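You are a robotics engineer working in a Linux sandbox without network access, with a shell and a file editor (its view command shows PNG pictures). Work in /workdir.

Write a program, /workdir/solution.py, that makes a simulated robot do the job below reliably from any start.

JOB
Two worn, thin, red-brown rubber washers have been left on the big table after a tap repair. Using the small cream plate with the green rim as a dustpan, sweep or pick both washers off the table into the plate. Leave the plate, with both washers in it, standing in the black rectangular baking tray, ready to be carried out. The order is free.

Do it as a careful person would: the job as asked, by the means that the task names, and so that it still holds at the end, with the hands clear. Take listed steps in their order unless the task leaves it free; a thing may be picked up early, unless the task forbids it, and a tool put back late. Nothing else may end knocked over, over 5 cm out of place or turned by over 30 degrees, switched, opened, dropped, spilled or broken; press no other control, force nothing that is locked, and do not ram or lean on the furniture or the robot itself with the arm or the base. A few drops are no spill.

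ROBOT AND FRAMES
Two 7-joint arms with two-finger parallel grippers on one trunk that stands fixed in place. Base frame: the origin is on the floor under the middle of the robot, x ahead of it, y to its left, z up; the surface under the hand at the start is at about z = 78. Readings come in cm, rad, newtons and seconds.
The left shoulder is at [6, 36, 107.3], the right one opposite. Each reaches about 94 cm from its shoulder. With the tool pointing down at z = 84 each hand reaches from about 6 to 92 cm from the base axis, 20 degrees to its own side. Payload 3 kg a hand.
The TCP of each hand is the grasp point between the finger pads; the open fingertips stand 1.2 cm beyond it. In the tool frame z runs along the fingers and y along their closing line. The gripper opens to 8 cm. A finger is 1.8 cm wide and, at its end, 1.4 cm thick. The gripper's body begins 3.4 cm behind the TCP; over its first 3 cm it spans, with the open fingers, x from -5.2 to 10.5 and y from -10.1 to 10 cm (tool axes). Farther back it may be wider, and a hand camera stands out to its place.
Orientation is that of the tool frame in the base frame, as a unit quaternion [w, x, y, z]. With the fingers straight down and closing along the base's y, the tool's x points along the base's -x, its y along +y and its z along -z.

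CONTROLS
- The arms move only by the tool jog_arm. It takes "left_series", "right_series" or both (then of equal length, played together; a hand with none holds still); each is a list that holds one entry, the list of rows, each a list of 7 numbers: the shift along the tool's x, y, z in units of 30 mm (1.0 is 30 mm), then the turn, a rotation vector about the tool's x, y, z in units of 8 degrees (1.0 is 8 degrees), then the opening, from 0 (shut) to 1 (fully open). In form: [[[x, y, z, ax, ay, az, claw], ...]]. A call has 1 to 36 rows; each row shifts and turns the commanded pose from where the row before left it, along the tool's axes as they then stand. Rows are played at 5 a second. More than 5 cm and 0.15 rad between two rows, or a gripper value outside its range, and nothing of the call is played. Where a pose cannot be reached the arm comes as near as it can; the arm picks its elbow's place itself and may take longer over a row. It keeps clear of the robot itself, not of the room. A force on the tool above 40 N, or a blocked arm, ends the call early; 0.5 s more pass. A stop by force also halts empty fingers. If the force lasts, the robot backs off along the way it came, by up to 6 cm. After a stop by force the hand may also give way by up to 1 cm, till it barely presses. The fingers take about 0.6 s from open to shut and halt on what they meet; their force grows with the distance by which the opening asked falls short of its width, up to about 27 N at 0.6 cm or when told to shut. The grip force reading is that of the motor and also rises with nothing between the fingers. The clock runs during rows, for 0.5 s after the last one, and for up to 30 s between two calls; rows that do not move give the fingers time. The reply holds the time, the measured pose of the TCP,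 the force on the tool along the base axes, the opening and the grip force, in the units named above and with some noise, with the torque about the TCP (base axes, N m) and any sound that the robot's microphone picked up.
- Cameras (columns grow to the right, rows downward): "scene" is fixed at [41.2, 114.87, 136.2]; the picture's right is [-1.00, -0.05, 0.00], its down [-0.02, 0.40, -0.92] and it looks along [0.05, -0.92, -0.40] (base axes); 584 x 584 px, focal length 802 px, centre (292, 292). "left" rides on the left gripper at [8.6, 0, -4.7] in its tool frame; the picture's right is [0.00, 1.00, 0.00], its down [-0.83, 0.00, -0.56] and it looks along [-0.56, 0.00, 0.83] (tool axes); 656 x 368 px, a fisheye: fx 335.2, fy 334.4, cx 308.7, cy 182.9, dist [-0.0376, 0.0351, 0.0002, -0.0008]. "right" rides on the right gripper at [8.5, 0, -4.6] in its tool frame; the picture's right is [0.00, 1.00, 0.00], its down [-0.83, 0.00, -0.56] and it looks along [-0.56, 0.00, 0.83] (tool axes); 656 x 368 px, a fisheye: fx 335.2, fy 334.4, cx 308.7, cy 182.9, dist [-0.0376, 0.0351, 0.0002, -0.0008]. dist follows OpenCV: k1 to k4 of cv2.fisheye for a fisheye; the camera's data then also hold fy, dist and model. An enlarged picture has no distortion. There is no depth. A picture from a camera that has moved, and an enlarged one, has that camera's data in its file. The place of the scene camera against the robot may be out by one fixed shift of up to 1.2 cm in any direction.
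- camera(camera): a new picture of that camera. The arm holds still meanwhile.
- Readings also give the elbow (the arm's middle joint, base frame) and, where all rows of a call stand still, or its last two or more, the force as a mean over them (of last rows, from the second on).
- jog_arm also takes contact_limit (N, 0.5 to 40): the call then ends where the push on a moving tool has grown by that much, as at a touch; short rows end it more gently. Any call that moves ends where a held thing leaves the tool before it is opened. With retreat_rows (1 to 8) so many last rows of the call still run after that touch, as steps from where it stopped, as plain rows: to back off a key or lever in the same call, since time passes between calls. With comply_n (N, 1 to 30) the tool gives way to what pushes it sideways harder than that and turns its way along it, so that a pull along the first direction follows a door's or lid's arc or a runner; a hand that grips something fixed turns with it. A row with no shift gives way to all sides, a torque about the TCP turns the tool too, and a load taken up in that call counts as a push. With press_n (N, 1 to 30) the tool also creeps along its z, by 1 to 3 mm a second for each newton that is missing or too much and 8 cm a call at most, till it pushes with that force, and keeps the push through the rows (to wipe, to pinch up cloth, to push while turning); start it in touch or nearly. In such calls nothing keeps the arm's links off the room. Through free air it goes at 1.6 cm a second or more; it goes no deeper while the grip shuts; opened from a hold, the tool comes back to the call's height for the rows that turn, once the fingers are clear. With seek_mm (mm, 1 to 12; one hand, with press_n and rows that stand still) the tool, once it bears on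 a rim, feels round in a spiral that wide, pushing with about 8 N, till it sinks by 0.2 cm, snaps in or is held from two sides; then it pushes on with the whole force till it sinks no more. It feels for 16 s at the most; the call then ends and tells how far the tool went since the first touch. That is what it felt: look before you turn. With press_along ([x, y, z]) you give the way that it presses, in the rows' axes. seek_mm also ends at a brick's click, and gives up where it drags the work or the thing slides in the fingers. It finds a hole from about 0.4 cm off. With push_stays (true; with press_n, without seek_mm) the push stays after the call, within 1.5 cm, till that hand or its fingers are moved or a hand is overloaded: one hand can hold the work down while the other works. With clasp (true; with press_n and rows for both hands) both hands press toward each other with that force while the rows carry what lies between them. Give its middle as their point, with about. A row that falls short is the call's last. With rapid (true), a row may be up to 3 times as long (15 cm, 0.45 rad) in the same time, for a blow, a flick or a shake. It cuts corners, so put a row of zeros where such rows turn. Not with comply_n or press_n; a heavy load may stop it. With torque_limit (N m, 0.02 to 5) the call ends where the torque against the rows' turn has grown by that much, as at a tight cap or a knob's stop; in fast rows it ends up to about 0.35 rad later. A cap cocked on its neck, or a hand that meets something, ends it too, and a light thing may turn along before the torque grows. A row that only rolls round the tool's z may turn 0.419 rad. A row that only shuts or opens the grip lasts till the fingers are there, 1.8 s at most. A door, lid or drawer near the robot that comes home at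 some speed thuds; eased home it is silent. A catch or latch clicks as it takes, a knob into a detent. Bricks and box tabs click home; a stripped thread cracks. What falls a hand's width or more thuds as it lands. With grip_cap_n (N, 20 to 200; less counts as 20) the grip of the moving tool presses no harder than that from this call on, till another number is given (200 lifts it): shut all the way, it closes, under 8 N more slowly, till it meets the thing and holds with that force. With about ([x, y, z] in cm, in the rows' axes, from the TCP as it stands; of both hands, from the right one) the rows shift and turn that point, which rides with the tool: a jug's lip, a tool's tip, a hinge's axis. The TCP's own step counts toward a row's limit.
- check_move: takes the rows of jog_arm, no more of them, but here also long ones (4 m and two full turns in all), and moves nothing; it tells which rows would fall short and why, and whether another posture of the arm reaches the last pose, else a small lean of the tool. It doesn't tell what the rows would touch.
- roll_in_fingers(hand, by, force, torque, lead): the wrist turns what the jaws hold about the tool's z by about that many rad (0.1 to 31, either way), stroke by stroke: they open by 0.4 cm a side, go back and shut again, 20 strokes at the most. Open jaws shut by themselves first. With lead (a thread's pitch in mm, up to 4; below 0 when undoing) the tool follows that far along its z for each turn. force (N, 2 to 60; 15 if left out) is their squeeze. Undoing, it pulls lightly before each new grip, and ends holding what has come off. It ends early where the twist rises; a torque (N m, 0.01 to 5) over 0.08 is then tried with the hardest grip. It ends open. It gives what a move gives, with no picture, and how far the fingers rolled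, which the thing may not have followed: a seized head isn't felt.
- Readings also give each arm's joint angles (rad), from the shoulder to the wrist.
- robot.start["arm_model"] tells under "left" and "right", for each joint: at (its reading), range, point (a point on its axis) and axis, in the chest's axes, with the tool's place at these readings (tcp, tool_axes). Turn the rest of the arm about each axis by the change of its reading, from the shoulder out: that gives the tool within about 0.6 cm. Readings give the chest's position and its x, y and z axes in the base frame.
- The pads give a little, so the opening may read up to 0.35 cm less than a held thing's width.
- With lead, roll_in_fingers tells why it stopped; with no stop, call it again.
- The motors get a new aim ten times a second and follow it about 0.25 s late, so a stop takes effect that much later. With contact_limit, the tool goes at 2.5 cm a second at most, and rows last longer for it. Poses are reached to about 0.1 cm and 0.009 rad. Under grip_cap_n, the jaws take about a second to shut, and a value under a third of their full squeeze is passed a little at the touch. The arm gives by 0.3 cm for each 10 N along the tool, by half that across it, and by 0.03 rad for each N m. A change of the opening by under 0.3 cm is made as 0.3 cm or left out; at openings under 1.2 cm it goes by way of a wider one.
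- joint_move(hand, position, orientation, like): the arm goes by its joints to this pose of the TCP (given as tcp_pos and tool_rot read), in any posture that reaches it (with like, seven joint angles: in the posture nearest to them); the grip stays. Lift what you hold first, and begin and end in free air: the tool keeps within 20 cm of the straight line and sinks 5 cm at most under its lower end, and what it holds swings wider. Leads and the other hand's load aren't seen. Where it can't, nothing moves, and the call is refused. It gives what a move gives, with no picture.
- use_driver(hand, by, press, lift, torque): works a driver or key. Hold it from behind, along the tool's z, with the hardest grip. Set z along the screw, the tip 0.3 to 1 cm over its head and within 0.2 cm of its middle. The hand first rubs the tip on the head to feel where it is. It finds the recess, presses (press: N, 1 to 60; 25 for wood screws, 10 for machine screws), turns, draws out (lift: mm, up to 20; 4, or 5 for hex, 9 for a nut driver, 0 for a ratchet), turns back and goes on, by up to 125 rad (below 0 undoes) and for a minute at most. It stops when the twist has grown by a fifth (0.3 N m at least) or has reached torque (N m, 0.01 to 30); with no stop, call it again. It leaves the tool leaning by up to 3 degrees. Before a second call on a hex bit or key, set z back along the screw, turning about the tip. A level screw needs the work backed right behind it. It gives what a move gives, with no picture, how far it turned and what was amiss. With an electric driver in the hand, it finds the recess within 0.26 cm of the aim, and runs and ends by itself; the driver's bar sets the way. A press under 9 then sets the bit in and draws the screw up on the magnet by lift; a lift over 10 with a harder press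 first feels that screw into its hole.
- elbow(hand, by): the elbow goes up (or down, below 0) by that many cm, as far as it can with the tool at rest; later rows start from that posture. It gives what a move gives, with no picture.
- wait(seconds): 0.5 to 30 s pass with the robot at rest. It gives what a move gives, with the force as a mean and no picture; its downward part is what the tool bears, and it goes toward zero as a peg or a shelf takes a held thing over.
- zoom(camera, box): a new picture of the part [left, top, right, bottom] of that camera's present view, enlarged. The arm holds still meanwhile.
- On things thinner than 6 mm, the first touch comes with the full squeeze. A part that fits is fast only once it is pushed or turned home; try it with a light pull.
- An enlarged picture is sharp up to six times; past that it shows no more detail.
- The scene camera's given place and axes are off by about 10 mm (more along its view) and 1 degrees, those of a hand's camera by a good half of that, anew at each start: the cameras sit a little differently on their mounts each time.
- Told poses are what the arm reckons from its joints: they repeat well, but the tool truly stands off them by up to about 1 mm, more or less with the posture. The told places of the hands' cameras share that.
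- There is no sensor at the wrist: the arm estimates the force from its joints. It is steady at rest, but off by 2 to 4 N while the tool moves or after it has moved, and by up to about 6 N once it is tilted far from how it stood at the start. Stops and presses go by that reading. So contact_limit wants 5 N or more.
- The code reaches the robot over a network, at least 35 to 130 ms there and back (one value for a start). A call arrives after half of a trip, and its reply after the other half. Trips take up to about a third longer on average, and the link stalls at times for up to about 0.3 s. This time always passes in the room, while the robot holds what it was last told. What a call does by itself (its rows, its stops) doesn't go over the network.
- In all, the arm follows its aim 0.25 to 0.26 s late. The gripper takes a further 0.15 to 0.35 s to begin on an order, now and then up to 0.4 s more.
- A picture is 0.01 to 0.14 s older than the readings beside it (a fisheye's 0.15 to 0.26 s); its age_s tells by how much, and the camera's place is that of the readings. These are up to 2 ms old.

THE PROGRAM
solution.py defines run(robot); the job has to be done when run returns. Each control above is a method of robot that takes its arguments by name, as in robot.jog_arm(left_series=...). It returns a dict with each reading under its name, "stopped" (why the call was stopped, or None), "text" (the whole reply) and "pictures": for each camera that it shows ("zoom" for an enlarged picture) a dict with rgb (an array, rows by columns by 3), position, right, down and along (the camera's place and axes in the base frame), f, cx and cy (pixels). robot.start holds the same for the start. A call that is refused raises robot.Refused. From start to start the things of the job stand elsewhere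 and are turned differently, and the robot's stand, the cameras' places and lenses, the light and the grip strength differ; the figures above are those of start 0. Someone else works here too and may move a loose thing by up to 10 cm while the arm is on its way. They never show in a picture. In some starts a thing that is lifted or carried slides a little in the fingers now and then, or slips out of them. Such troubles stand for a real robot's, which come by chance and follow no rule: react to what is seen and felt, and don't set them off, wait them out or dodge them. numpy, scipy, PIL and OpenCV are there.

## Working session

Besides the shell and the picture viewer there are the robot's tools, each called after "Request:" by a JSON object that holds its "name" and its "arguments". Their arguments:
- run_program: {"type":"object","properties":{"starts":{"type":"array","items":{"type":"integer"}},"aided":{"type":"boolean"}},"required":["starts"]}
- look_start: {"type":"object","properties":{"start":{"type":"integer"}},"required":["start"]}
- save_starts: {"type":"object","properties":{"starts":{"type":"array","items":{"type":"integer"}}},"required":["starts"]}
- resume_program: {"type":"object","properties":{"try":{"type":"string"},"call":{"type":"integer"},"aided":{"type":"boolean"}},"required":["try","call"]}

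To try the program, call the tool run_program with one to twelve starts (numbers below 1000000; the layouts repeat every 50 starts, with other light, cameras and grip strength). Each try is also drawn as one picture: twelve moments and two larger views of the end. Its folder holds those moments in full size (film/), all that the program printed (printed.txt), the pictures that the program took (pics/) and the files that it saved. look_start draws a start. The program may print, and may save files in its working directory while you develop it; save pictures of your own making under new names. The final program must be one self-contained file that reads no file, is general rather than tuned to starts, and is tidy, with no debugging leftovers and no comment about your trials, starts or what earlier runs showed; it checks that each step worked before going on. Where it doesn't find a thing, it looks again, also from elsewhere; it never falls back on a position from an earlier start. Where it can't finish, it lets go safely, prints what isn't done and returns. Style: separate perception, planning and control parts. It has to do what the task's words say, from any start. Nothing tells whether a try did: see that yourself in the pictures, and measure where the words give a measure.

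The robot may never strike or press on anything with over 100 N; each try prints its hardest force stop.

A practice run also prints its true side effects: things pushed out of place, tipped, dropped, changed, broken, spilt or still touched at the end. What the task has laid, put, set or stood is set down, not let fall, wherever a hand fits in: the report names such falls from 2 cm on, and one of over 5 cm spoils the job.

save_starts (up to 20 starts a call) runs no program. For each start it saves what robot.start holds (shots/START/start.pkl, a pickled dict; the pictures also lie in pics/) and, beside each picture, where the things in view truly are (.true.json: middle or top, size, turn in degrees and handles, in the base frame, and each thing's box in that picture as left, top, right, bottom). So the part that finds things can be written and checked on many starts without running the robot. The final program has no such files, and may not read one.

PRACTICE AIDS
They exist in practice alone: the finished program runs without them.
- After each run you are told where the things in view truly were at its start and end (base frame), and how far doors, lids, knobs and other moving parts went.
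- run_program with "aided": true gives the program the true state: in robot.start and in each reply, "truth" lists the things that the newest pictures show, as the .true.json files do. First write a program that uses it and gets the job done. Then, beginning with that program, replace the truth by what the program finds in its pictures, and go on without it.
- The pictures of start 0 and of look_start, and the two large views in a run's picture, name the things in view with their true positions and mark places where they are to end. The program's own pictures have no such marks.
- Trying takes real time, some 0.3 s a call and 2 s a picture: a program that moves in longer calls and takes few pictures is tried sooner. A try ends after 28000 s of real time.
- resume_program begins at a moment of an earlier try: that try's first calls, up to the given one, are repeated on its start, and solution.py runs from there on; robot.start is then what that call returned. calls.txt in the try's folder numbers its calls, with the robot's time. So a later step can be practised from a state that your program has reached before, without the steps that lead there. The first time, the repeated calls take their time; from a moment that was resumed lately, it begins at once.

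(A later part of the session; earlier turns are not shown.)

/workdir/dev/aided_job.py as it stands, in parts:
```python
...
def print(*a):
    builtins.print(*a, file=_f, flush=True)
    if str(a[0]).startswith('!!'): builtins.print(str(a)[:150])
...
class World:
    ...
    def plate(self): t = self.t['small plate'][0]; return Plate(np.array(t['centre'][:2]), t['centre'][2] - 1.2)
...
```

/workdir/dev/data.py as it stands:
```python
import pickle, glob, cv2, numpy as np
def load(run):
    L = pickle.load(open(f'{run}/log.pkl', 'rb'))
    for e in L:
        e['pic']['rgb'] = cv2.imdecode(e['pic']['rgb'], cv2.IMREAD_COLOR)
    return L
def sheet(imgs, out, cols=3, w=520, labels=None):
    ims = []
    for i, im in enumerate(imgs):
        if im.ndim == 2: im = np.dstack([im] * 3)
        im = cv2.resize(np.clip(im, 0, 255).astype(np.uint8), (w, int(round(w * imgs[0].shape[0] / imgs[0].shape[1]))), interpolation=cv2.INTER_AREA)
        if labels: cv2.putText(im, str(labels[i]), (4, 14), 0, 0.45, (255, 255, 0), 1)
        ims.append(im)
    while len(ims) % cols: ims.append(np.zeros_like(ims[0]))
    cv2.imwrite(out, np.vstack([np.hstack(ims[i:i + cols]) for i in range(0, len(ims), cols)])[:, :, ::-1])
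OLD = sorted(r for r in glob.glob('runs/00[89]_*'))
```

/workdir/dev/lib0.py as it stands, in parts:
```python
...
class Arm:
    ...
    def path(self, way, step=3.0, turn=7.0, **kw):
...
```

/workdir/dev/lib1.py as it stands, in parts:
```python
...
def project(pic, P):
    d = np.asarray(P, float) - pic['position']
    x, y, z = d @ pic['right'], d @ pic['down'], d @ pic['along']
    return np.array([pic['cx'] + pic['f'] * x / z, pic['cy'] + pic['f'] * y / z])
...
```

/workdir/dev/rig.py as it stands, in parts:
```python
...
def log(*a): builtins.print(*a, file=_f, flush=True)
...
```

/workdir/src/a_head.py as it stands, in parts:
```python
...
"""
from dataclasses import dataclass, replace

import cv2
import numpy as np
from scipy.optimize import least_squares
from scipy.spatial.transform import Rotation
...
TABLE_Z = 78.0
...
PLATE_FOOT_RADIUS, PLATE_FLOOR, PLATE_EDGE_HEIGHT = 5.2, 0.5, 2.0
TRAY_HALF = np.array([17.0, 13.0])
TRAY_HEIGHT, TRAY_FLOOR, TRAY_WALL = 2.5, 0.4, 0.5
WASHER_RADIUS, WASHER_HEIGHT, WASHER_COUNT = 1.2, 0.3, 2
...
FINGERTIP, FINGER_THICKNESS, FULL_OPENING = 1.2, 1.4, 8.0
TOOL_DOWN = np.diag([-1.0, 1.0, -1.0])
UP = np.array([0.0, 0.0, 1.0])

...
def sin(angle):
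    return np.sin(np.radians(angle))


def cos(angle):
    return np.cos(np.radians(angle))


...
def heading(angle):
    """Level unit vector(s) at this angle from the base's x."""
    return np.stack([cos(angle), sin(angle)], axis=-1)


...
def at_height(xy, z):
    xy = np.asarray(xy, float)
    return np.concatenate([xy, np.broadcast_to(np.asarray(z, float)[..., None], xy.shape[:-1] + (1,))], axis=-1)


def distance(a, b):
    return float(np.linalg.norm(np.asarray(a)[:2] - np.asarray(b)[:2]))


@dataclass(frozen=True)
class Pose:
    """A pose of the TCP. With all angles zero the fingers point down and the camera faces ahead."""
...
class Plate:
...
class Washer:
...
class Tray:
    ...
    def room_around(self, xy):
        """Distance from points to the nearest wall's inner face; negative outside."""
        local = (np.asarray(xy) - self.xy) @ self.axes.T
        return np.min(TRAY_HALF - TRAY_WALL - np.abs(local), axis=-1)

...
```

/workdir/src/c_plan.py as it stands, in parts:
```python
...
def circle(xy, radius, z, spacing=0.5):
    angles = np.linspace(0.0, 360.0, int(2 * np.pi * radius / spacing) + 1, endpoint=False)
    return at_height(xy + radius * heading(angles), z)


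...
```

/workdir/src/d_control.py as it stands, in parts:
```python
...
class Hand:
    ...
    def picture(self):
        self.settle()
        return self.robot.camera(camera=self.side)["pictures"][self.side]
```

View /workdir/dev/t.png

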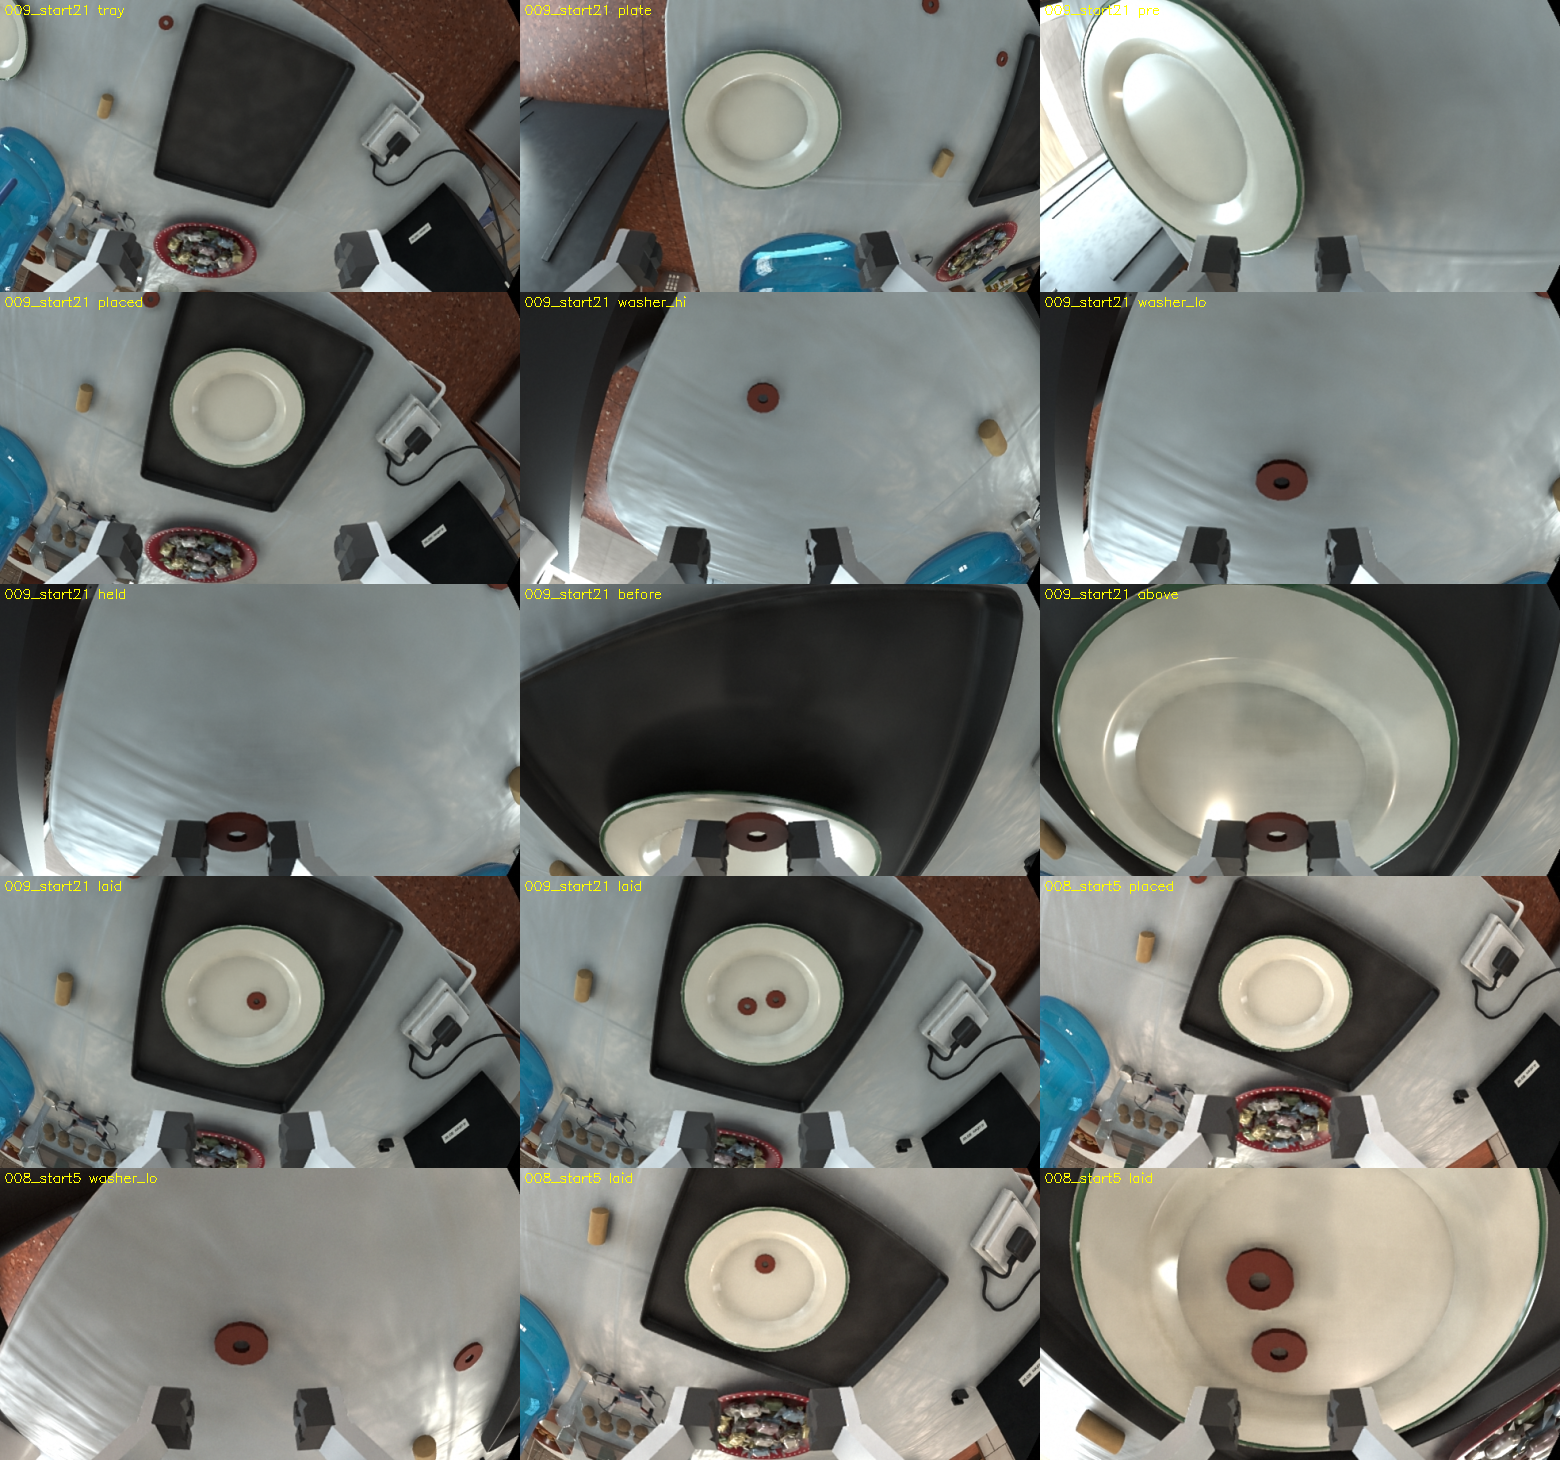

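```bash
cd /workdir && cat > src/b_perception.py <<'EOF'


# ------------------------------------------------------------------------- perception

@dataclass(frozen=True)
class Camera:
    """A fisheye camera; the columns of `axes` are the picture's right, its down and the view."""
    pos: np.ndarray
    axes: np.ndarray
    focal: np.ndarray
    centre: np.ndarray
    dist: np.ndarray

    @staticmethod
    def of(picture):
        axes = Rotation.from_matrix(np.column_stack([picture[key] for key in ("right", "down", "along")])).as_matrix()
        return Camera(np.asarray(picture["position"], float), axes, np.array([picture["f"], picture["fy"]]),
                      np.array([picture["cx"], picture["cy"]]), np.asarray(picture["dist"], float))

    def remounted(self, mount):
        """The camera after a small shift and turn (six numbers) along its own axes."""
        turn = Rotation.from_rotvec(mount[3:], degrees=True).as_matrix()
        return replace(self, pos=self.pos + self.axes @ mount[:3], axes=self.axes @ turn)

    def _bent(self, angle):
        return angle * np.polyval(np.append(self.dist[::-1], 1.0), angle ** 2)

    def pixels(self, points):
        local = (points - self.pos) @ self.axes
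        aside = np.linalg.norm(local[..., :2], axis=-1, keepdims=True) + 1e-9
        angle = np.minimum(np.arctan2(aside, local[..., 2:]), 1.5)
        return self.centre + self.focal * self._bent(angle) * local[..., :2] / aside

    def on_plane(self, pixels, z):
        """Where the pixels' rays meet the level plane at this height."""
        flat = (pixels - self.centre) / self.focal
        bent = np.linalg.norm(flat, axis=-1, keepdims=True) + 1e-9
        angle = bent
        for _ in range(8):
            angle = angle * bent / self._bent(angle)
        rays = np.concatenate([np.sin(angle) * flat / bent, np.cos(angle)], axis=-1) @ self.axes.T
        return self.pos[:2] + rays[..., :2] * (z - self.pos[2]) / rays[..., 2:]


@dataclass(frozen=True)
class Shades:
    """Logarithmic brightness and hues, all relative to the tablecloth; NaN where nothing is seen."""
    light: np.ndarray
    red: np.ndarray       # against green
    yellow: np.ndarray    # against blue

    @property
    def seen(self):
        return np.isfinite(self.light)

    @property
    def green(self):
        return np.minimum(-self.red, self.yellow - self.red / 2)

    @property
    def neutral(self):
        return np.hypot(self.red, self.yellow) < 0.25

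    @property
    def cloth(self):
        return self.neutral & (self.light > -0.65)

    @property
    def black(self):
        return (np.abs(self.red) < 0.3) & (self.light < -0.65)

    @property
    def rubber(self):
        return (self.red > 0.35) & (self.yellow < 1.6 * self.red)


class View:
    """A picture of the hand's camera, with the fingers and the lens's dark corners left out."""

    def __init__(self, picture, pose, opening, mount):
        self.told = Camera.of(picture)
        self.camera = self.told.remounted(mount)
        red, green, blue = np.moveaxis(np.log(picture["rgb"].astype(np.float32) + 6.0), -1, 0)
        image = np.dstack([(red + green + blue) / 3, red - green, (red + green) / 2 - blue])
        image[self._hidden(image.shape[:2], pose, opening)] = np.nan
        self.image = image - self._cloth_shade(image)

    def _hidden(self, shape, pose, opening):
        rows, columns = np.indices(shape)
        hidden = np.uint8(np.linalg.norm((np.dstack([columns, rows]) - self.told.centre) / self.told.focal, axis=-1) > 1.02)
        for low, high in finger_boxes(opening):
            corners = np.array(list(product(*zip(low - 0.5, high + 0.5))))
            for finger in (corners, corners * (1, -1, 1)):
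                outline = self.camera.pixels(pose.pos + finger @ pose.axes.T)
                cv2.fillConvexPoly(hidden, cv2.convexHull(np.int32(outline)), 1)
        return hidden > 0

    @staticmethod
    def _cloth_shade(image):
        """The usual shade of the picture's pale parts."""
        shades = image[::3, ::3].reshape(-1, 3)
        pale = shades[np.hypot(shades[:, 1], shades[:, 2]) < 0.35]
        return np.median(pale[pale[:, 0] > np.percentile(pale[:, 0], 90) - 0.7], axis=0)

    def sample(self, points):
        """The shades at a two-dimensional array of points in the room."""
        where = self.camera.pixels(points).astype(np.float32)
        values = cv2.remap(self.image, where, None, cv2.INTER_LINEAR, borderValue=(np.nan,) * 3)
        return Shades(*np.moveaxis(values, -1, 0))
EOF
python3 - <<'EOF'
s=open('/workdir/src/a_head.py').read()
s=s.replace("from dataclasses import dataclass, replace\n","from dataclasses import dataclass, replace\nfrom itertools import product\n")
s=s.replace('''@dataclass(frozen=True)
class Pose:''','''def finger_boxes(opening):
    """One finger as boxes (lowest and highest corner) in the tool frame; the other is its mirror image."""
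    half = opening / 2
    return np.array([[[-0.9, half, -0.8], [0.9, half + FINGER_THICKNESS, FINGERTIP]],
                     [[-1.0, half, -1.6], [1.0, half + 2.0, -0.8]],
                     [[-1.1, half, -3.4], [1.1, half + 2.7, -1.6]]])


@dataclass(frozen=True)
class Pose:''')
open('/workdir/src/a_head.py','w').write(s)
EOF
cat > dev/pl.py <<'EOF'
import sys; sys.path.insert(0,'dev')
from data import *
exec(open('src/a_head.py').read()+open('src/b_perception.py').read())
def view(e, mount=np.zeros(6)):
    return View(e['pic'], Pose(*e['pose']), e['opening'], mount)
def tr(e, name, i=0): return np.array(e['truth'][name][i]['centre'])
EOF
python3 - <<'EOF'
exec(open('dev/pl.py').read())
ims=[]
for r in OLD:
    L=load(r)
    print(r[5:], [ (e['tag'][:5], np.round(View._cloth_shade(view(e).image+0*0+View._cloth_shade(np.dstack([np.log(e['pic']['rgb'].astype('f4')+6).mean(2), np.log(e['pic']['rgb'][...,0]+6.)-np.log(e['pic']['rgb'][...,1]+6.), np.log(e['pic']['rgb'][...,:2]+6.).mean(2)-np.log(e['pic']['rgb'][...,2]+6.)]))),2).tolist()) for e in L[:6:2]+L[-1:]])
    for e in (L[0],L[4]):
        v=view(e); c=tr(e,'small plate')
        rad=np.arange(8,10.5,0.02); ang=np.arange(0,360,1.0)
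        S=v.sample(at_height(c[:2]+rad[:,None,None]*heading(ang)[None],80.3))
        ims.append(np.vstack([np.nan_to_num(S.light)*150+150, np.nan_to_num(S.green)*800+100]))
sheet(ims,'dev/t.png',4,360)
EOF
```

```text
008_start24 [('surve', [4.97, -0.07, -0.06]), ('tray', [4.97, -0.07, -0.05]), ('plate', [5.05, -0.07, -0.06]), ('laid', [5.04, -0.06, -0.05])]
008_start5 [('surve', [5.08, 0.01, 0.05]), ('tray', [5.03, 0.02, 0.06]), ('plate', [5.18, 0.01, 0.05]), ('laid', [5.24, 0.06, 0.15])]
009_start0 [('surve', [4.91, -0.06, -0.06]), ('tray', [4.96, -0.04, -0.04]), ('plate', [5.06, -0.05, -0.05]), ('laid', [4.94, -0.05, -0.05])]
009_start1 [('surve', [4.9, -0.02, -0.0]), ('tray', [4.83, 0.0, 0.02]), ('plate', [5.01, -0.01, 0.01]), ('laid', [5.11, 0.02, 0.08])]
009_start10 [('surve', [4.97, -0.03, -0.02]), ('tray', [5.01, -0.03, -0.02]), ('plate', [5.15, -0.03, -0.02]), ('laid', [5.06, -0.01, 0.03])]
009_start2 [('surve', [5.06, 0.07, 0.11]), ('tray', [5.03, 0.08, 0.13]), ('plate', [5.08, 0.07, 0.11]), ('laid', [5.04, 0.08, 0.13])]
009_start21 [('surve', [4.95, -0.05, -0.01]), ('tray', [4.99, -0.05, -0.01]), ('plate', [5.05, -0.05, -0.01]), ('laid', [5.03, -0.04, -0.0])]
009_start23 [('surve', [5.06, -0.05, -0.02]), ('tray', [4.95, -0.05, -0.01]), ('plate', [5.16, -0.06, -0.02]), ('laid', [4.99, -0.05, -0.01])]
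009_start3 [('surve', [5.29, -0.07, -0.04]), ('tray', [5.17, -0.05, -0.02]), ('plate', [5.23, -0.06, -0.03]), ('laid', [5.19, -0.06, -0.03])]
009_start8 [('surve', [4.9, -0.03, -0.03]), ('tray', [4.92, -0.03, -0.02]), ('plate', [4.92, -0.03, -0.02]), ('laid', [4.9, -0.03, -0.02])]
```

View /workdir/dev/t.png

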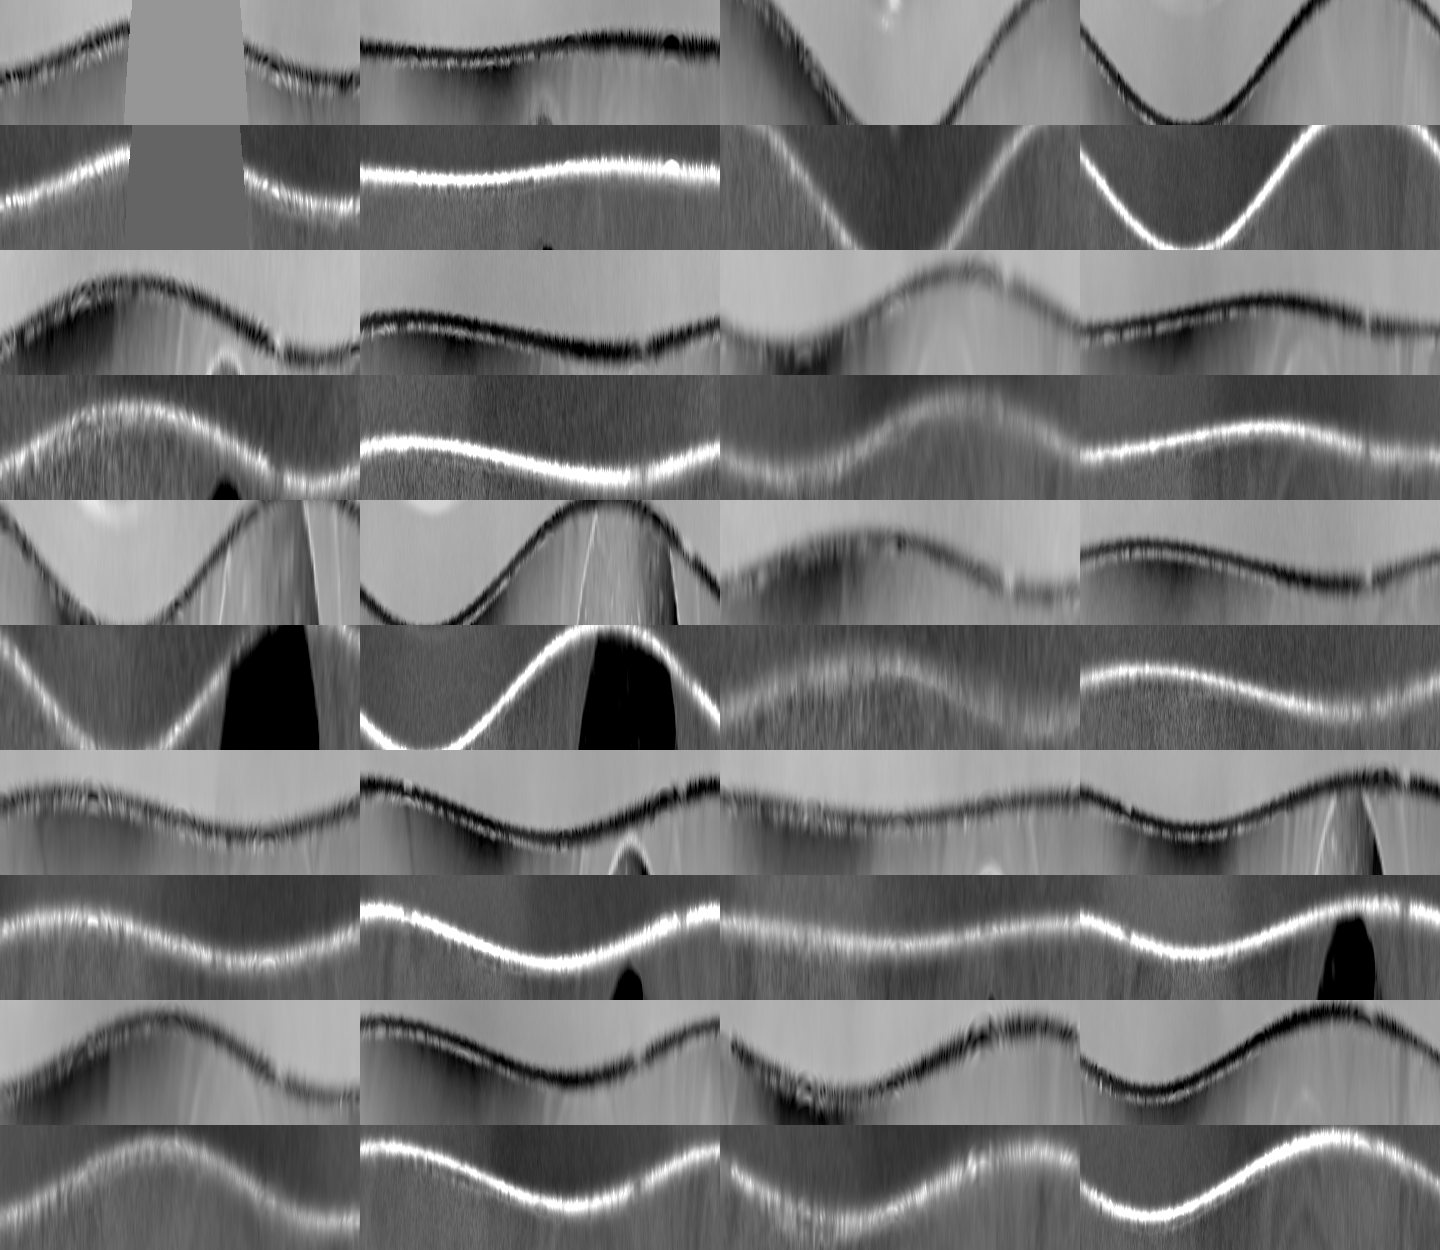

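```bash
cd /workdir && python3 - <<'EOF'
s=open('src/b_perception.py').read()
a=s.index("class View:")
s=s[:a]+'''def log_shades(rgb):
    red, green, blue = np.moveaxis(np.log(rgb.astype(np.float32) + 6.0), -1, 0)
    return np.dstack([(red + green + blue) / 3, red - green, (red + green) / 2 - blue])


def cloth_shade(picture):
    """The usual shade of the pale parts of a picture that shows much of the table."""
    shades = log_shades(picture["rgb"]).reshape(-1, 3)
    pale = shades[np.hypot(shades[:, 1], shades[:, 2]) < 0.35]
    return np.median(pale[pale[:, 0] > np.percentile(pale[:, 0], 90) - 0.7], axis=0)


class View:
    """A picture of the hand's camera, with the fingers and the lens's dark corners left out."""

    def __init__(self, picture, pose, opening, mount, cloth):
        self.told = Camera.of(picture)
        self.camera = self.told.remounted(mount)
        self.image = log_shades(picture["rgb"]) - cloth
        pixels = np.dstack(np.indices(self.image.shape[:2])[::-1])
        hidden = np.uint8(np.linalg.norm((pixels - self.told.centre) / self.told.focal, axis=-1) > 1.02)
        for low, high in finger_boxes(opening):
            corners = np.array(list(product(*zip(low - 0.5, high + 0.5))))
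            for finger in (corners, corners * (1, -1, 1)):
                outline = self.camera.pixels(pose.pos + finger @ pose.axes.T)
                cv2.fillConvexPoly(hidden, cv2.convexHull(np.int32(outline)), 1)
        self.image[hidden > 0] = np.nan

    def sample(self, points):
        """The shades at a two-dimensional array of points in the room."""
        where = self.camera.pixels(points).astype(np.float32)
        values = cv2.remap(self.image, where, None, cv2.INTER_LINEAR, borderValue=(np.nan,) * 3)
        return Shades(*np.moveaxis(values, -1, 0))


def grid(centre, half, cell):
    """Level points, `cell` apart, in a square or oblong round the centre."""
    steps = [cell * np.arange(-count, count + 1) for count in np.int32(np.ceil(np.broadcast_to(half, 2) / cell))]
    return centre + np.stack(np.meshgrid(*steps, indexing="ij"), axis=-1)


def mean_under(stencil, values):
    """For each cell, the mean of the values under a stencil centred on it; NaN counts as zero."""
    weights = np.float32(stencil / stencil.sum())
    return cv2.filter2D(np.nan_to_num(np.float32(values)), -1, weights, borderType=cv2.BORDER_CONSTANT)


def ring(inner, outer, cell):
    radius = np.linalg.norm(grid(0.0, outer, cell), axis=-1)
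    return (radius >= inner) & (radius <= outer)


def best_cell(score):
    return np.unravel_index(np.argmax(score), score.shape)


def green_ridge(shades, axis, cell):
    """How much greener each sample is than its neighbours to both sides along this axis."""
    green = gaussian_filter1d(np.maximum(shades.green, -0.08), 0.08 / cell, axis)
    aside = round(0.45 / cell)
    return green - np.maximum(np.roll(green, aside, axis), np.roll(green, -aside, axis))


def band_pixels(view, centre, axes=np.eye(3), reach=0.8):
    """Pixels of the plate's green band near the circle with this centre and these axes.

    Also gives the share of the circle's visible part on which the band is found.
    """
    cell = 0.025
    offsets = np.arange(-reach - 0.5, reach + 0.5, cell)
    points = centre + (BAND_RADIUS + offsets)[:, None, None] * (heading(np.arange(0.0, 360.0, 3.0)) @ axes.T[:2])
    shades = view.sample(points)
    ridge = np.nan_to_num(green_ridge(shades, 0, cell)) * (np.abs(offsets) <= reach)[:, None]
    visible = shades.seen.all(axis=0)
    found = visible & (ridge.max(axis=0) > 0.02)
    return view.camera.pixels(points[ridge.argmax(axis=0)[found], found]), found.sum() / max(visible.sum(), 1)


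def band_misfit(camera, pixels, xy, base):
    return np.linalg.norm(camera.on_plane(pixels, base + BAND_HEIGHT) - xy, axis=-1) - BAND_RADIUS


def fit_plate(view, guess, slack):
    """The level plate near the guess, if its band is seen and is round within the slack."""
    xy = guess.xy
    for reach in (1.5, 0.4 + 2.0 * slack):
        pixels, share = band_pixels(view, at_height(xy, guess.base + BAND_HEIGHT), reach=reach)
        if len(pixels) < 36:
            return None
        fit = least_squares(lambda xy: band_misfit(view.camera, pixels, xy, guess.base), xy, loss="cauchy", f_scale=slack)
        xy = fit.x
    return Plate(xy, guess.base) if share * np.mean(np.abs(fit.fun) < slack) > 0.55 else None


def find_plate(view, slack):
    """A plate anywhere in view, taken to stand on the table."""
    cell = 0.2
    xy = grid(WORK_MIDDLE, WORK_HALF, cell)
    shades = view.sample(at_height(xy, TABLE_Z + BAND_HEIGHT))
    ridge = np.clip(np.fmax(green_ridge(shades, 0, cell), green_ridge(shades, 1, cell)), 0.0, 0.06)
    score = mean_under(ring(BAND_RADIUS - 0.5, BAND_RADIUS + 0.5, cell), ridge) * mean_under(ring(0.0, 8.5, cell), shades.cloth)
    return fit_plate(view, Plate(xy[best_cell(score)], TABLE_Z), slack)


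def fit_mount(views, plates):
    """The camera's shift and turn on its mount that makes these views of one plate agree.

    Gives the mount, the plate and the typical misfit that is left.
    """
    bands = [band_pixels(view, at_height(plate.xy, plate.base + BAND_HEIGHT))[0] for view, plate in zip(views, plates)]

    def misfit(values):
        mount, xy, base = values[:6], values[6:8], values[8]
        errors = [band_misfit(view.told.remounted(mount), pixels, xy, base) for view, pixels in zip(views, bands)]
        return np.concatenate(errors + [mount * MOUNT_TRUST, [base - plates[0].base]])

    start = np.concatenate([np.zeros(6), plates[-1].xy, [plates[-1].base]])
    fit = least_squares(misfit, least_squares(misfit, start).x, loss="soft_l1", f_scale=0.05)
    return fit.x[:6], replace(plates[-1], xy=fit.x[6:8]), float(np.percentile(np.abs(fit.fun), 75))


def find_washers(view, base, centre=WORK_MIDDLE, half=WORK_HALF):
    """Red-brown discs of a washer's size, with plain surroundings, lying at this height."""
    cell = 0.15
    xy = grid(centre, np.add(half, 2.5), cell)
    shades = view.sample(at_height(xy, base + 0.7 * WASHER_HEIGHT))
    around = ring(WASHER_RADIUS + 0.4, WASHER_RADIUS + 1.1, cell)
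    body = mean_under(ring(0.6, WASHER_RADIUS - 0.1, cell), shades.rubber)
    score = (body - mean_under(around, shades.rubber)) * (mean_under(around, shades.neutral | shades.black) > 0.6)
    washers = []
    while score.max() > 0.55:
        spot = xy[best_cell(score)]
        for _ in range(2):
            spot = xy[shades.rubber & (np.linalg.norm(xy - spot, axis=-1) < WASHER_RADIUS + 0.35)].mean(axis=0)
        washers.append(Washer(spot, base))
        score[np.linalg.norm(xy - xy[best_cell(score)], axis=-1) < 1.8] = 0.0
    return washers


def fit_tray(view, guess, reach=2.5):
    """The tray near the guess, from the places where its black walls end against the cloth."""
    tray, cell = guess, 0.1
    for reach in (reach, 1.2):
        edge, normal = tray.outline(spacing=1.0, spare_corner=2.0)
        facing = np.sum((view.camera.pos[:2] - edge) * normal, axis=1) > TRAY_FLARE * (view.camera.pos[2] - tray.base)
        inset = np.where(facing, TRAY_FLARE * TRAY_HEIGHT, 0.0)
        offsets = np.arange(-reach - 1.0, reach + 1.0, cell)
        points = edge + (offsets[:, None] - inset)[..., None] * normal
        shades = view.sample(at_height(points, tray.base + np.where(facing, 0.0, TRAY_HEIGHT)))
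        span = np.arange(-8, 9)[:, None]
        step = mean_under(span < 0, shades.black) + mean_under(span > 0, shades.cloth)
        found = step.max(axis=0) > 1.8
        walls = edge + offsets[step.argmax(axis=0), None] * normal
        local = normal[found] @ tray.axes.T
        if np.min(np.abs(local).sum(axis=0)) < 8:
            return None

        def misfit(values):
            return np.sum((walls[found] - values[:2]) @ Tray(values[:2], values[2], 0.0).axes.T * local, axis=1) - np.abs(local) @ TRAY_HALF
        fit = least_squares(misfit, [*tray.xy, tray.yaw], loss="cauchy", f_scale=0.3)
        tray = replace(tray, xy=fit.x[:2], yaw=fit.x[2])
    return tray, fit.fun, local, facing[found], shades.seen.all(axis=0).sum()


def find_tray(view):
    """A black oblong of the tray's size with cloth around it, anywhere in view."""
    cell = 1.0
    xy = grid(WORK_MIDDLE, WORK_HALF, cell)
    shades = view.sample(at_height(xy, TABLE_Z + TRAY_HEIGHT / 2))
    offsets = grid(0.0, np.linalg.norm(TRAY_HALF) + 4.0, cell)
    best, guess = 0.0, None
    for yaw in range(0, 180, 6):
        room = Tray(np.zeros(2), yaw, TABLE_Z).room_around(offsets)
        inside, around = (room > 0.0) & (room < 3.0), (room < -1.0) & (room > -3.5)
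        score = mean_under(inside, shades.black) * mean_under(around, shades.cloth)
        if score.max() > best:
            best, guess = score.max(), Tray(xy[best_cell(score)], yaw, TABLE_Z)
    return guess, best
'''
open('src/b_perception.py','w').write(s)
s=open('src/a_head.py').read()
s=s.replace("from scipy.optimize","from scipy.ndimage import gaussian_filter1d\nfrom scipy.optimize")
s=s.replace("TRAY_HALF = np","BAND_RADIUS, BAND_HEIGHT = 9.2, 2.33     # the green band on the plate's lip\nTRAY_FLARE = 0.2\nTRAY_HALF = np")
s=s.replace("UP = np.array","WORK_MIDDLE, WORK_HALF = np.array([55.0, 20.0]), np.array([50.0, 75.0])\nMOUNT_TRUST = 0.15\nUP = np.array")
open('src/a_head.py','w').write(s)
EOF
cat > dev/pl.py <<'EOF'
import sys, time; sys.path.insert(0,'dev')
from data import *
exec(open('src/a_head.py').read()+open('src/b_perception.py').read())
def view(L, e, mount=np.zeros(6)):
    return View(e['pic'], Pose(*e['pose']), e['opening'], mount, cloth_shade(L[0]['pic']))
def tr(e, name, i=0): return np.array(e['truth'][name][i]['centre'])
def calib(L):
    es=[e for e in L if e['tag']=='plate'][:3]
    vs=[view(L,e) for e in es]; ps=[find_plate(v,0.4) for v in vs]
    return fit_mount(vs,ps), es, ps
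np.set_printoptions(precision=2, suppress=True, linewidth=200)
EOF
python3 - <<'EOF'
exec(open('dev/pl.py').read())
for r in OLD:
    L=load(r); t=time.time()
    (m,p,res),es,ps=calib(L)
    print(r[5:], 'mount',m,'err',p.xy-tr(es[0],'small plate')[:2],'res %.3f'%res, 'raw',[np.round(distance(q.xy,tr(es[0],'small plate')),1) for q in ps], '%.1fs'%(time.time()-t))
    o=[]
    for e in L:
        v=view(L,e,m)
        if e['tag'] in('survey0','pre','placed','laid','above'):
            c=tr(e,'small plate'); q=fit_plate(v,Plate(c[:2]+0.5,c[2]-1.2),0.12)
            o.append(f"{e['tag'][:4]}{None if q is None else np.round(distance(q.xy,c),2)}")
        if e['tag'] in('washer_hi','washer_lo'):
            W=find_washers(v,78.0,e['pose'][0][:2],6)
            o.append(e['tag'][-2:]+str([float(np.round(min(distance(w.xy,t['centre']) for t in e['truth']['tap washer']),2)) for w in W]))
    print('    ',' '.join(o))
EOF
```

```text
008_start24 mount [-0.09  0.41 -0.74  0.58  0.1  -0.17] err [0.02 0.05] res 0.024 raw [np.float64(0.1), np.float64(0.1), np.float64(0.1)] 0.4s
     surv0.1 pre0.46 plac0.07 hi[0.13] lo[0.19] abov0.17 laid0.05 hi[0.16] lo[0.23] abov0.23 laid0.06
008_start5 mount [-0.09  0.69  0.58 -1.04  0.13 -0.37] err [-0.13  0.03] res 0.026 raw [np.float64(1.7), np.float64(1.5), np.float64(1.4)] 0.4s
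     surv0.23 preNone preNone plac0.17 hi[0.29] lo[0.43] abov0.23 laid0.11 hi[0.25] lo[0.38] abov0.19 laid0.1Traceback (most recent call last):
  File "<stdin>", line 4, in <module>
  File "<string>", line 10, in calib
  File "<string>", line 340, in fit_mount
AttributeError: 'NoneType' object has no attribute 'xy'
```

```bash
cd /workdir && python3 - <<'EOF'
exec(open('dev/pl.py').read())
for r in OLD:
    L=load(r)
    o=[]
    for e in L[:6]:
        v=view(L,e); c=tr(e,'small plate'); p=find_plate(v,0.4)
        px,share=band_pixels(v,at_height(c[:2],80.33),reach=2.0)
        o.append(f"{e['tag'][:7]}:{'-' if p is None else '%.1f'%distance(p.xy,c)}({len(px)},{share:.2f})")
    print(r[5:],' '.join(o))
EOF
```

```text
008_start24 survey0:0.5(77,1.00) survey1:0.9(120,1.00) tray:-(0,0.00) plate:0.1(120,1.00) plate:0.1(120,1.00) plate:0.1(120,1.00)
008_start5 survey0:1.8(120,1.00) survey1:1.9(70,0.79) tray:-(0,0.00) plate:1.7(120,1.00) plate:1.5(120,1.00) plate:1.4(120,1.00)
009_start0 survey0:0.8(111,1.00) survey1:-(58,0.91) tray:-(41,0.98) plate:-(120,1.00) plate:-(120,1.00) plate:-(120,1.00)
009_start1 survey0:0.7(114,0.95) survey1:1.6(47,0.64) tray:0.9(48,0.92) plate:0.4(120,1.00) plate:0.3(120,1.00) plate:0.3(120,1.00)
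009_start10 survey0:1.6(109,0.95) survey1:-(48,0.68) tray:2.4(43,0.56) plate:1.4(120,1.00) plate:1.4(120,1.00) plate:1.3(120,1.00)
009_start2 survey0:0.5(109,0.91) survey1:-(48,0.57) tray:-(54,0.96) plate:0.5(120,1.00) plate:0.4(120,1.00) plate:0.4(120,1.00)
009_start21 survey0:0.4(120,1.00) survey1:0.4(115,1.00) tray:-(40,0.93) plate:0.4(120,1.00) plate:0.5(120,1.00) plate:0.6(120,1.00)
009_start23 survey0:0.2(120,1.00) survey1:0.6(119,0.99) tray:-(28,0.97) plate:0.5(120,1.00) plate:0.5(120,1.00) plate:0.5(120,1.00)
009_start3 survey0:0.8(112,0.99) survey1:0.9(65,0.88) tray:-(10,1.00) plate:0.6(120,1.00) plate:0.6(120,1.00) plate:0.7(120,1.00)
009_start8 survey0:0.7(120,1.00) survey1:-(0,0.00) tray:-(44,0.85) plate:0.8(120,1.00) plate:0.8(120,1.00) plate:0.8(120,1.00)
```

```bash
cd /workdir && python3 - <<'EOF'
exec(open('dev/pl.py').read())
def med(S,m=None): return np.array([np.nanmedian(x) for x in (S.light,S.red,S.yellow)])
for r in OLD:
    L=load(r); e=L[3]; v=view(L,e); c=tr(e,'small plate')
    p=v.sample(at_height(grid(c[:2],5,0.3),79))
    e0=L[0]; v0=view(L,e0)
    k=v0.sample(at_height(grid(tr(e0,'cork')[:2],0.3,0.1),79.5))
    t=view(L,L[2]).sample(at_height(grid(tr(e0,'baking tray')[:2],8,0.3),78.5))
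    W=find_washers(v0,78.0)
    w=[med(v0.sample(at_height(x.xy+0.85*heading(np.arange(0,360,10.))[None],78.2))) for x in W[:1]]
    print(r[5:],'plate',med(p),'cork',med(k),'tray',med(t),np.nanpercentile(t.light,98).round(2),'washer',w, 'n',len(W),[round(min(distance(x.xy,t['centre']) for t in e0['truth']['tap washer']),1) for x in W])
EOF
```

```text
008_start24 plate [0.08 0.04 0.09] cork [-0.2   0.21  0.44] tray [-1.1   0.04  0.03] -0.97 washer [array([-1.02,  0.68,  0.51], dtype=float32)] n 3 [0.4, 0.2, 48.6]
008_start5 plate [0.08 0.05 0.09] cork [-0.14  0.12  0.2 ] tray [-1.17  0.06  0.06] -1.04 washer [array([-1.17,  0.71,  0.56], dtype=float32)] n 3 [1.8, 1.7, 51.3]
009_start0 plate [0.22 0.05 0.09] cork [-0.14  0.2   0.41] tray [-1.04  0.06  0.05] -0.92 washer [array([-1.08,  0.71,  0.52], dtype=float32)] n 4 [0.7, 1.2, 39.5, 20.7]
009_start1 plate [0.24 0.04 0.09] cork [-0.08  0.19  0.41] tray [-1.11  0.07  0.06] -0.99 washer [array([-1.05,  0.6 ,  0.45], dtype=float32)] n 5 [0.8, 0.6, 21.9, 20.1, 42.9]
009_start10 plate [0.27 0.04 0.09] cork [-0.16  0.07  0.14] tray [-0.96  0.05  0.04] -0.86 washer [array([-1.12,  0.72,  0.55], dtype=float32)] n 4 [1.5, 1.6, 10.4, 15.7]
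009_start2 plate [-0.17  0.04  0.09] cork [nan nan nan] tray [-1.05  0.06  0.06] -0.91 washer [array([-1.04,  0.66,  0.52], dtype=float32)] n 3 [0.8, 0.7, 14.8]
009_start21 plate [0.18 0.04 0.09] cork [-0.24  0.2   0.43] tray [-1.09  0.05  0.05] -0.97 washer [array([-1.11,  0.67,  0.5 ], dtype=float32)] n 3 [0.3, 0.4, 54.3]
009_start23 plate [0.19 0.03 0.08] cork [-0.17  0.18  0.41] tray [-1.27  0.05  0.04] -1.15 washer [array([-1.06,  0.64,  0.47], dtype=float32)] n 3 [0.2, 0.1, 51.8]
009_start3 plate [0.05 0.05 0.1 ] cork [-0.22  0.22  0.44] tray [-1.19  0.06  0.05] -1.07 washer [array([-1.02,  0.61,  0.44], dtype=float32)] n 3 [0.7, 0.9, 54.4]
009_start8 plate [0.21 0.04 0.08] cork [-0.27  0.22  0.46] tray [-0.98  0.06  0.06] -0.86 washer [array([-1.09,  0.65,  0.5 ], dtype=float32)] n 3 [0.7, 0.7, 36.1]<stdin>:2: RuntimeWarning: All-NaN slice encountered
```

```bash
cd /workdir && python3 - <<'EOF'
exec(open('dev/pl.py').read())
ims=[]
L=load('runs/009_start0'); v=view(L,L[3]); cell=0.2
xy = grid(WORK_MIDDLE, WORK_HALF, cell)
shades = v.sample(at_height(xy, TABLE_Z + BAND_HEIGHT))
ridge = np.clip(np.fmax(green_ridge(shades, 0, cell), green_ridge(shades, 1, cell)), 0.0, 0.06)
score = mean_under(ring(BAND_RADIUS - 0.5, BAND_RADIUS + 0.5, cell), ridge) * mean_under(ring(0.0, 8.5, cell), shades.cloth)
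print(xy[best_cell(score)], score.max(), tr(L[3],'small plate'))
px,sh=band_pixels(v, at_height(xy[best_cell(score)],80.33),reach=1.5); print(len(px),sh)
print(band_misfit(v.camera,px,xy[best_cell(score)],78.0))
for r in ('runs/009_start0','runs/009_start1','runs/009_start10','runs/009_start21'):
    L=load(r); v=view(L,L[0]); im=L[0]['pic']['rgb'].copy()
    for w in find_washers(v,78.0):
        cv2.circle(im,tuple(np.int32(v.camera.pixels(at_height(w.xy,78.2)))),14,(0,255,0),1)
    ims.append(im)
sheet(ims,'dev/t.png',2,656)
EOF
```

```text
[ 37.2 -21.8] 0.013564906 [ 37.  -21.6  79.2]
120 1.0
[0.53 0.5  0.48 0.55 0.55 0.4  0.58 0.58 0.4  0.43 0.5  0.48 0.48 0.45 0.43 0.4  0.4  0.38 0.38 0.43 0.38 0.38 0.38 0.33 0.38 0.35 0.35 0.33 0.35 0.3  0.33 0.35 0.33 0.33 0.35 0.33 0.33 0.35 0.33
 0.35 0.4  0.35 0.38 0.4  0.38 0.38 0.4  0.38 0.38 0.4  0.4  0.38 0.43 0.4  0.43 0.43 0.43 0.43 0.45 0.43 0.4  0.43 0.43 0.43 0.43 0.43 0.4  0.43 0.43 0.43 0.45 0.45 0.43 0.45 0.43 0.43 0.45 0.45
 0.45 0.48 0.45 0.45 0.48 0.45 0.48 0.5  0.5  0.48 0.5  0.45 0.48 0.5  0.48 0.53 0.53 0.53 0.58 0.55 0.58 0.6  0.7  0.7  0.63 0.6  0.6  0.6  0.6  0.55 0.65 0.6  0.58 0.55 0.53 0.5  0.5  0.55 0.55
 0.53 0.55 0.53]
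```

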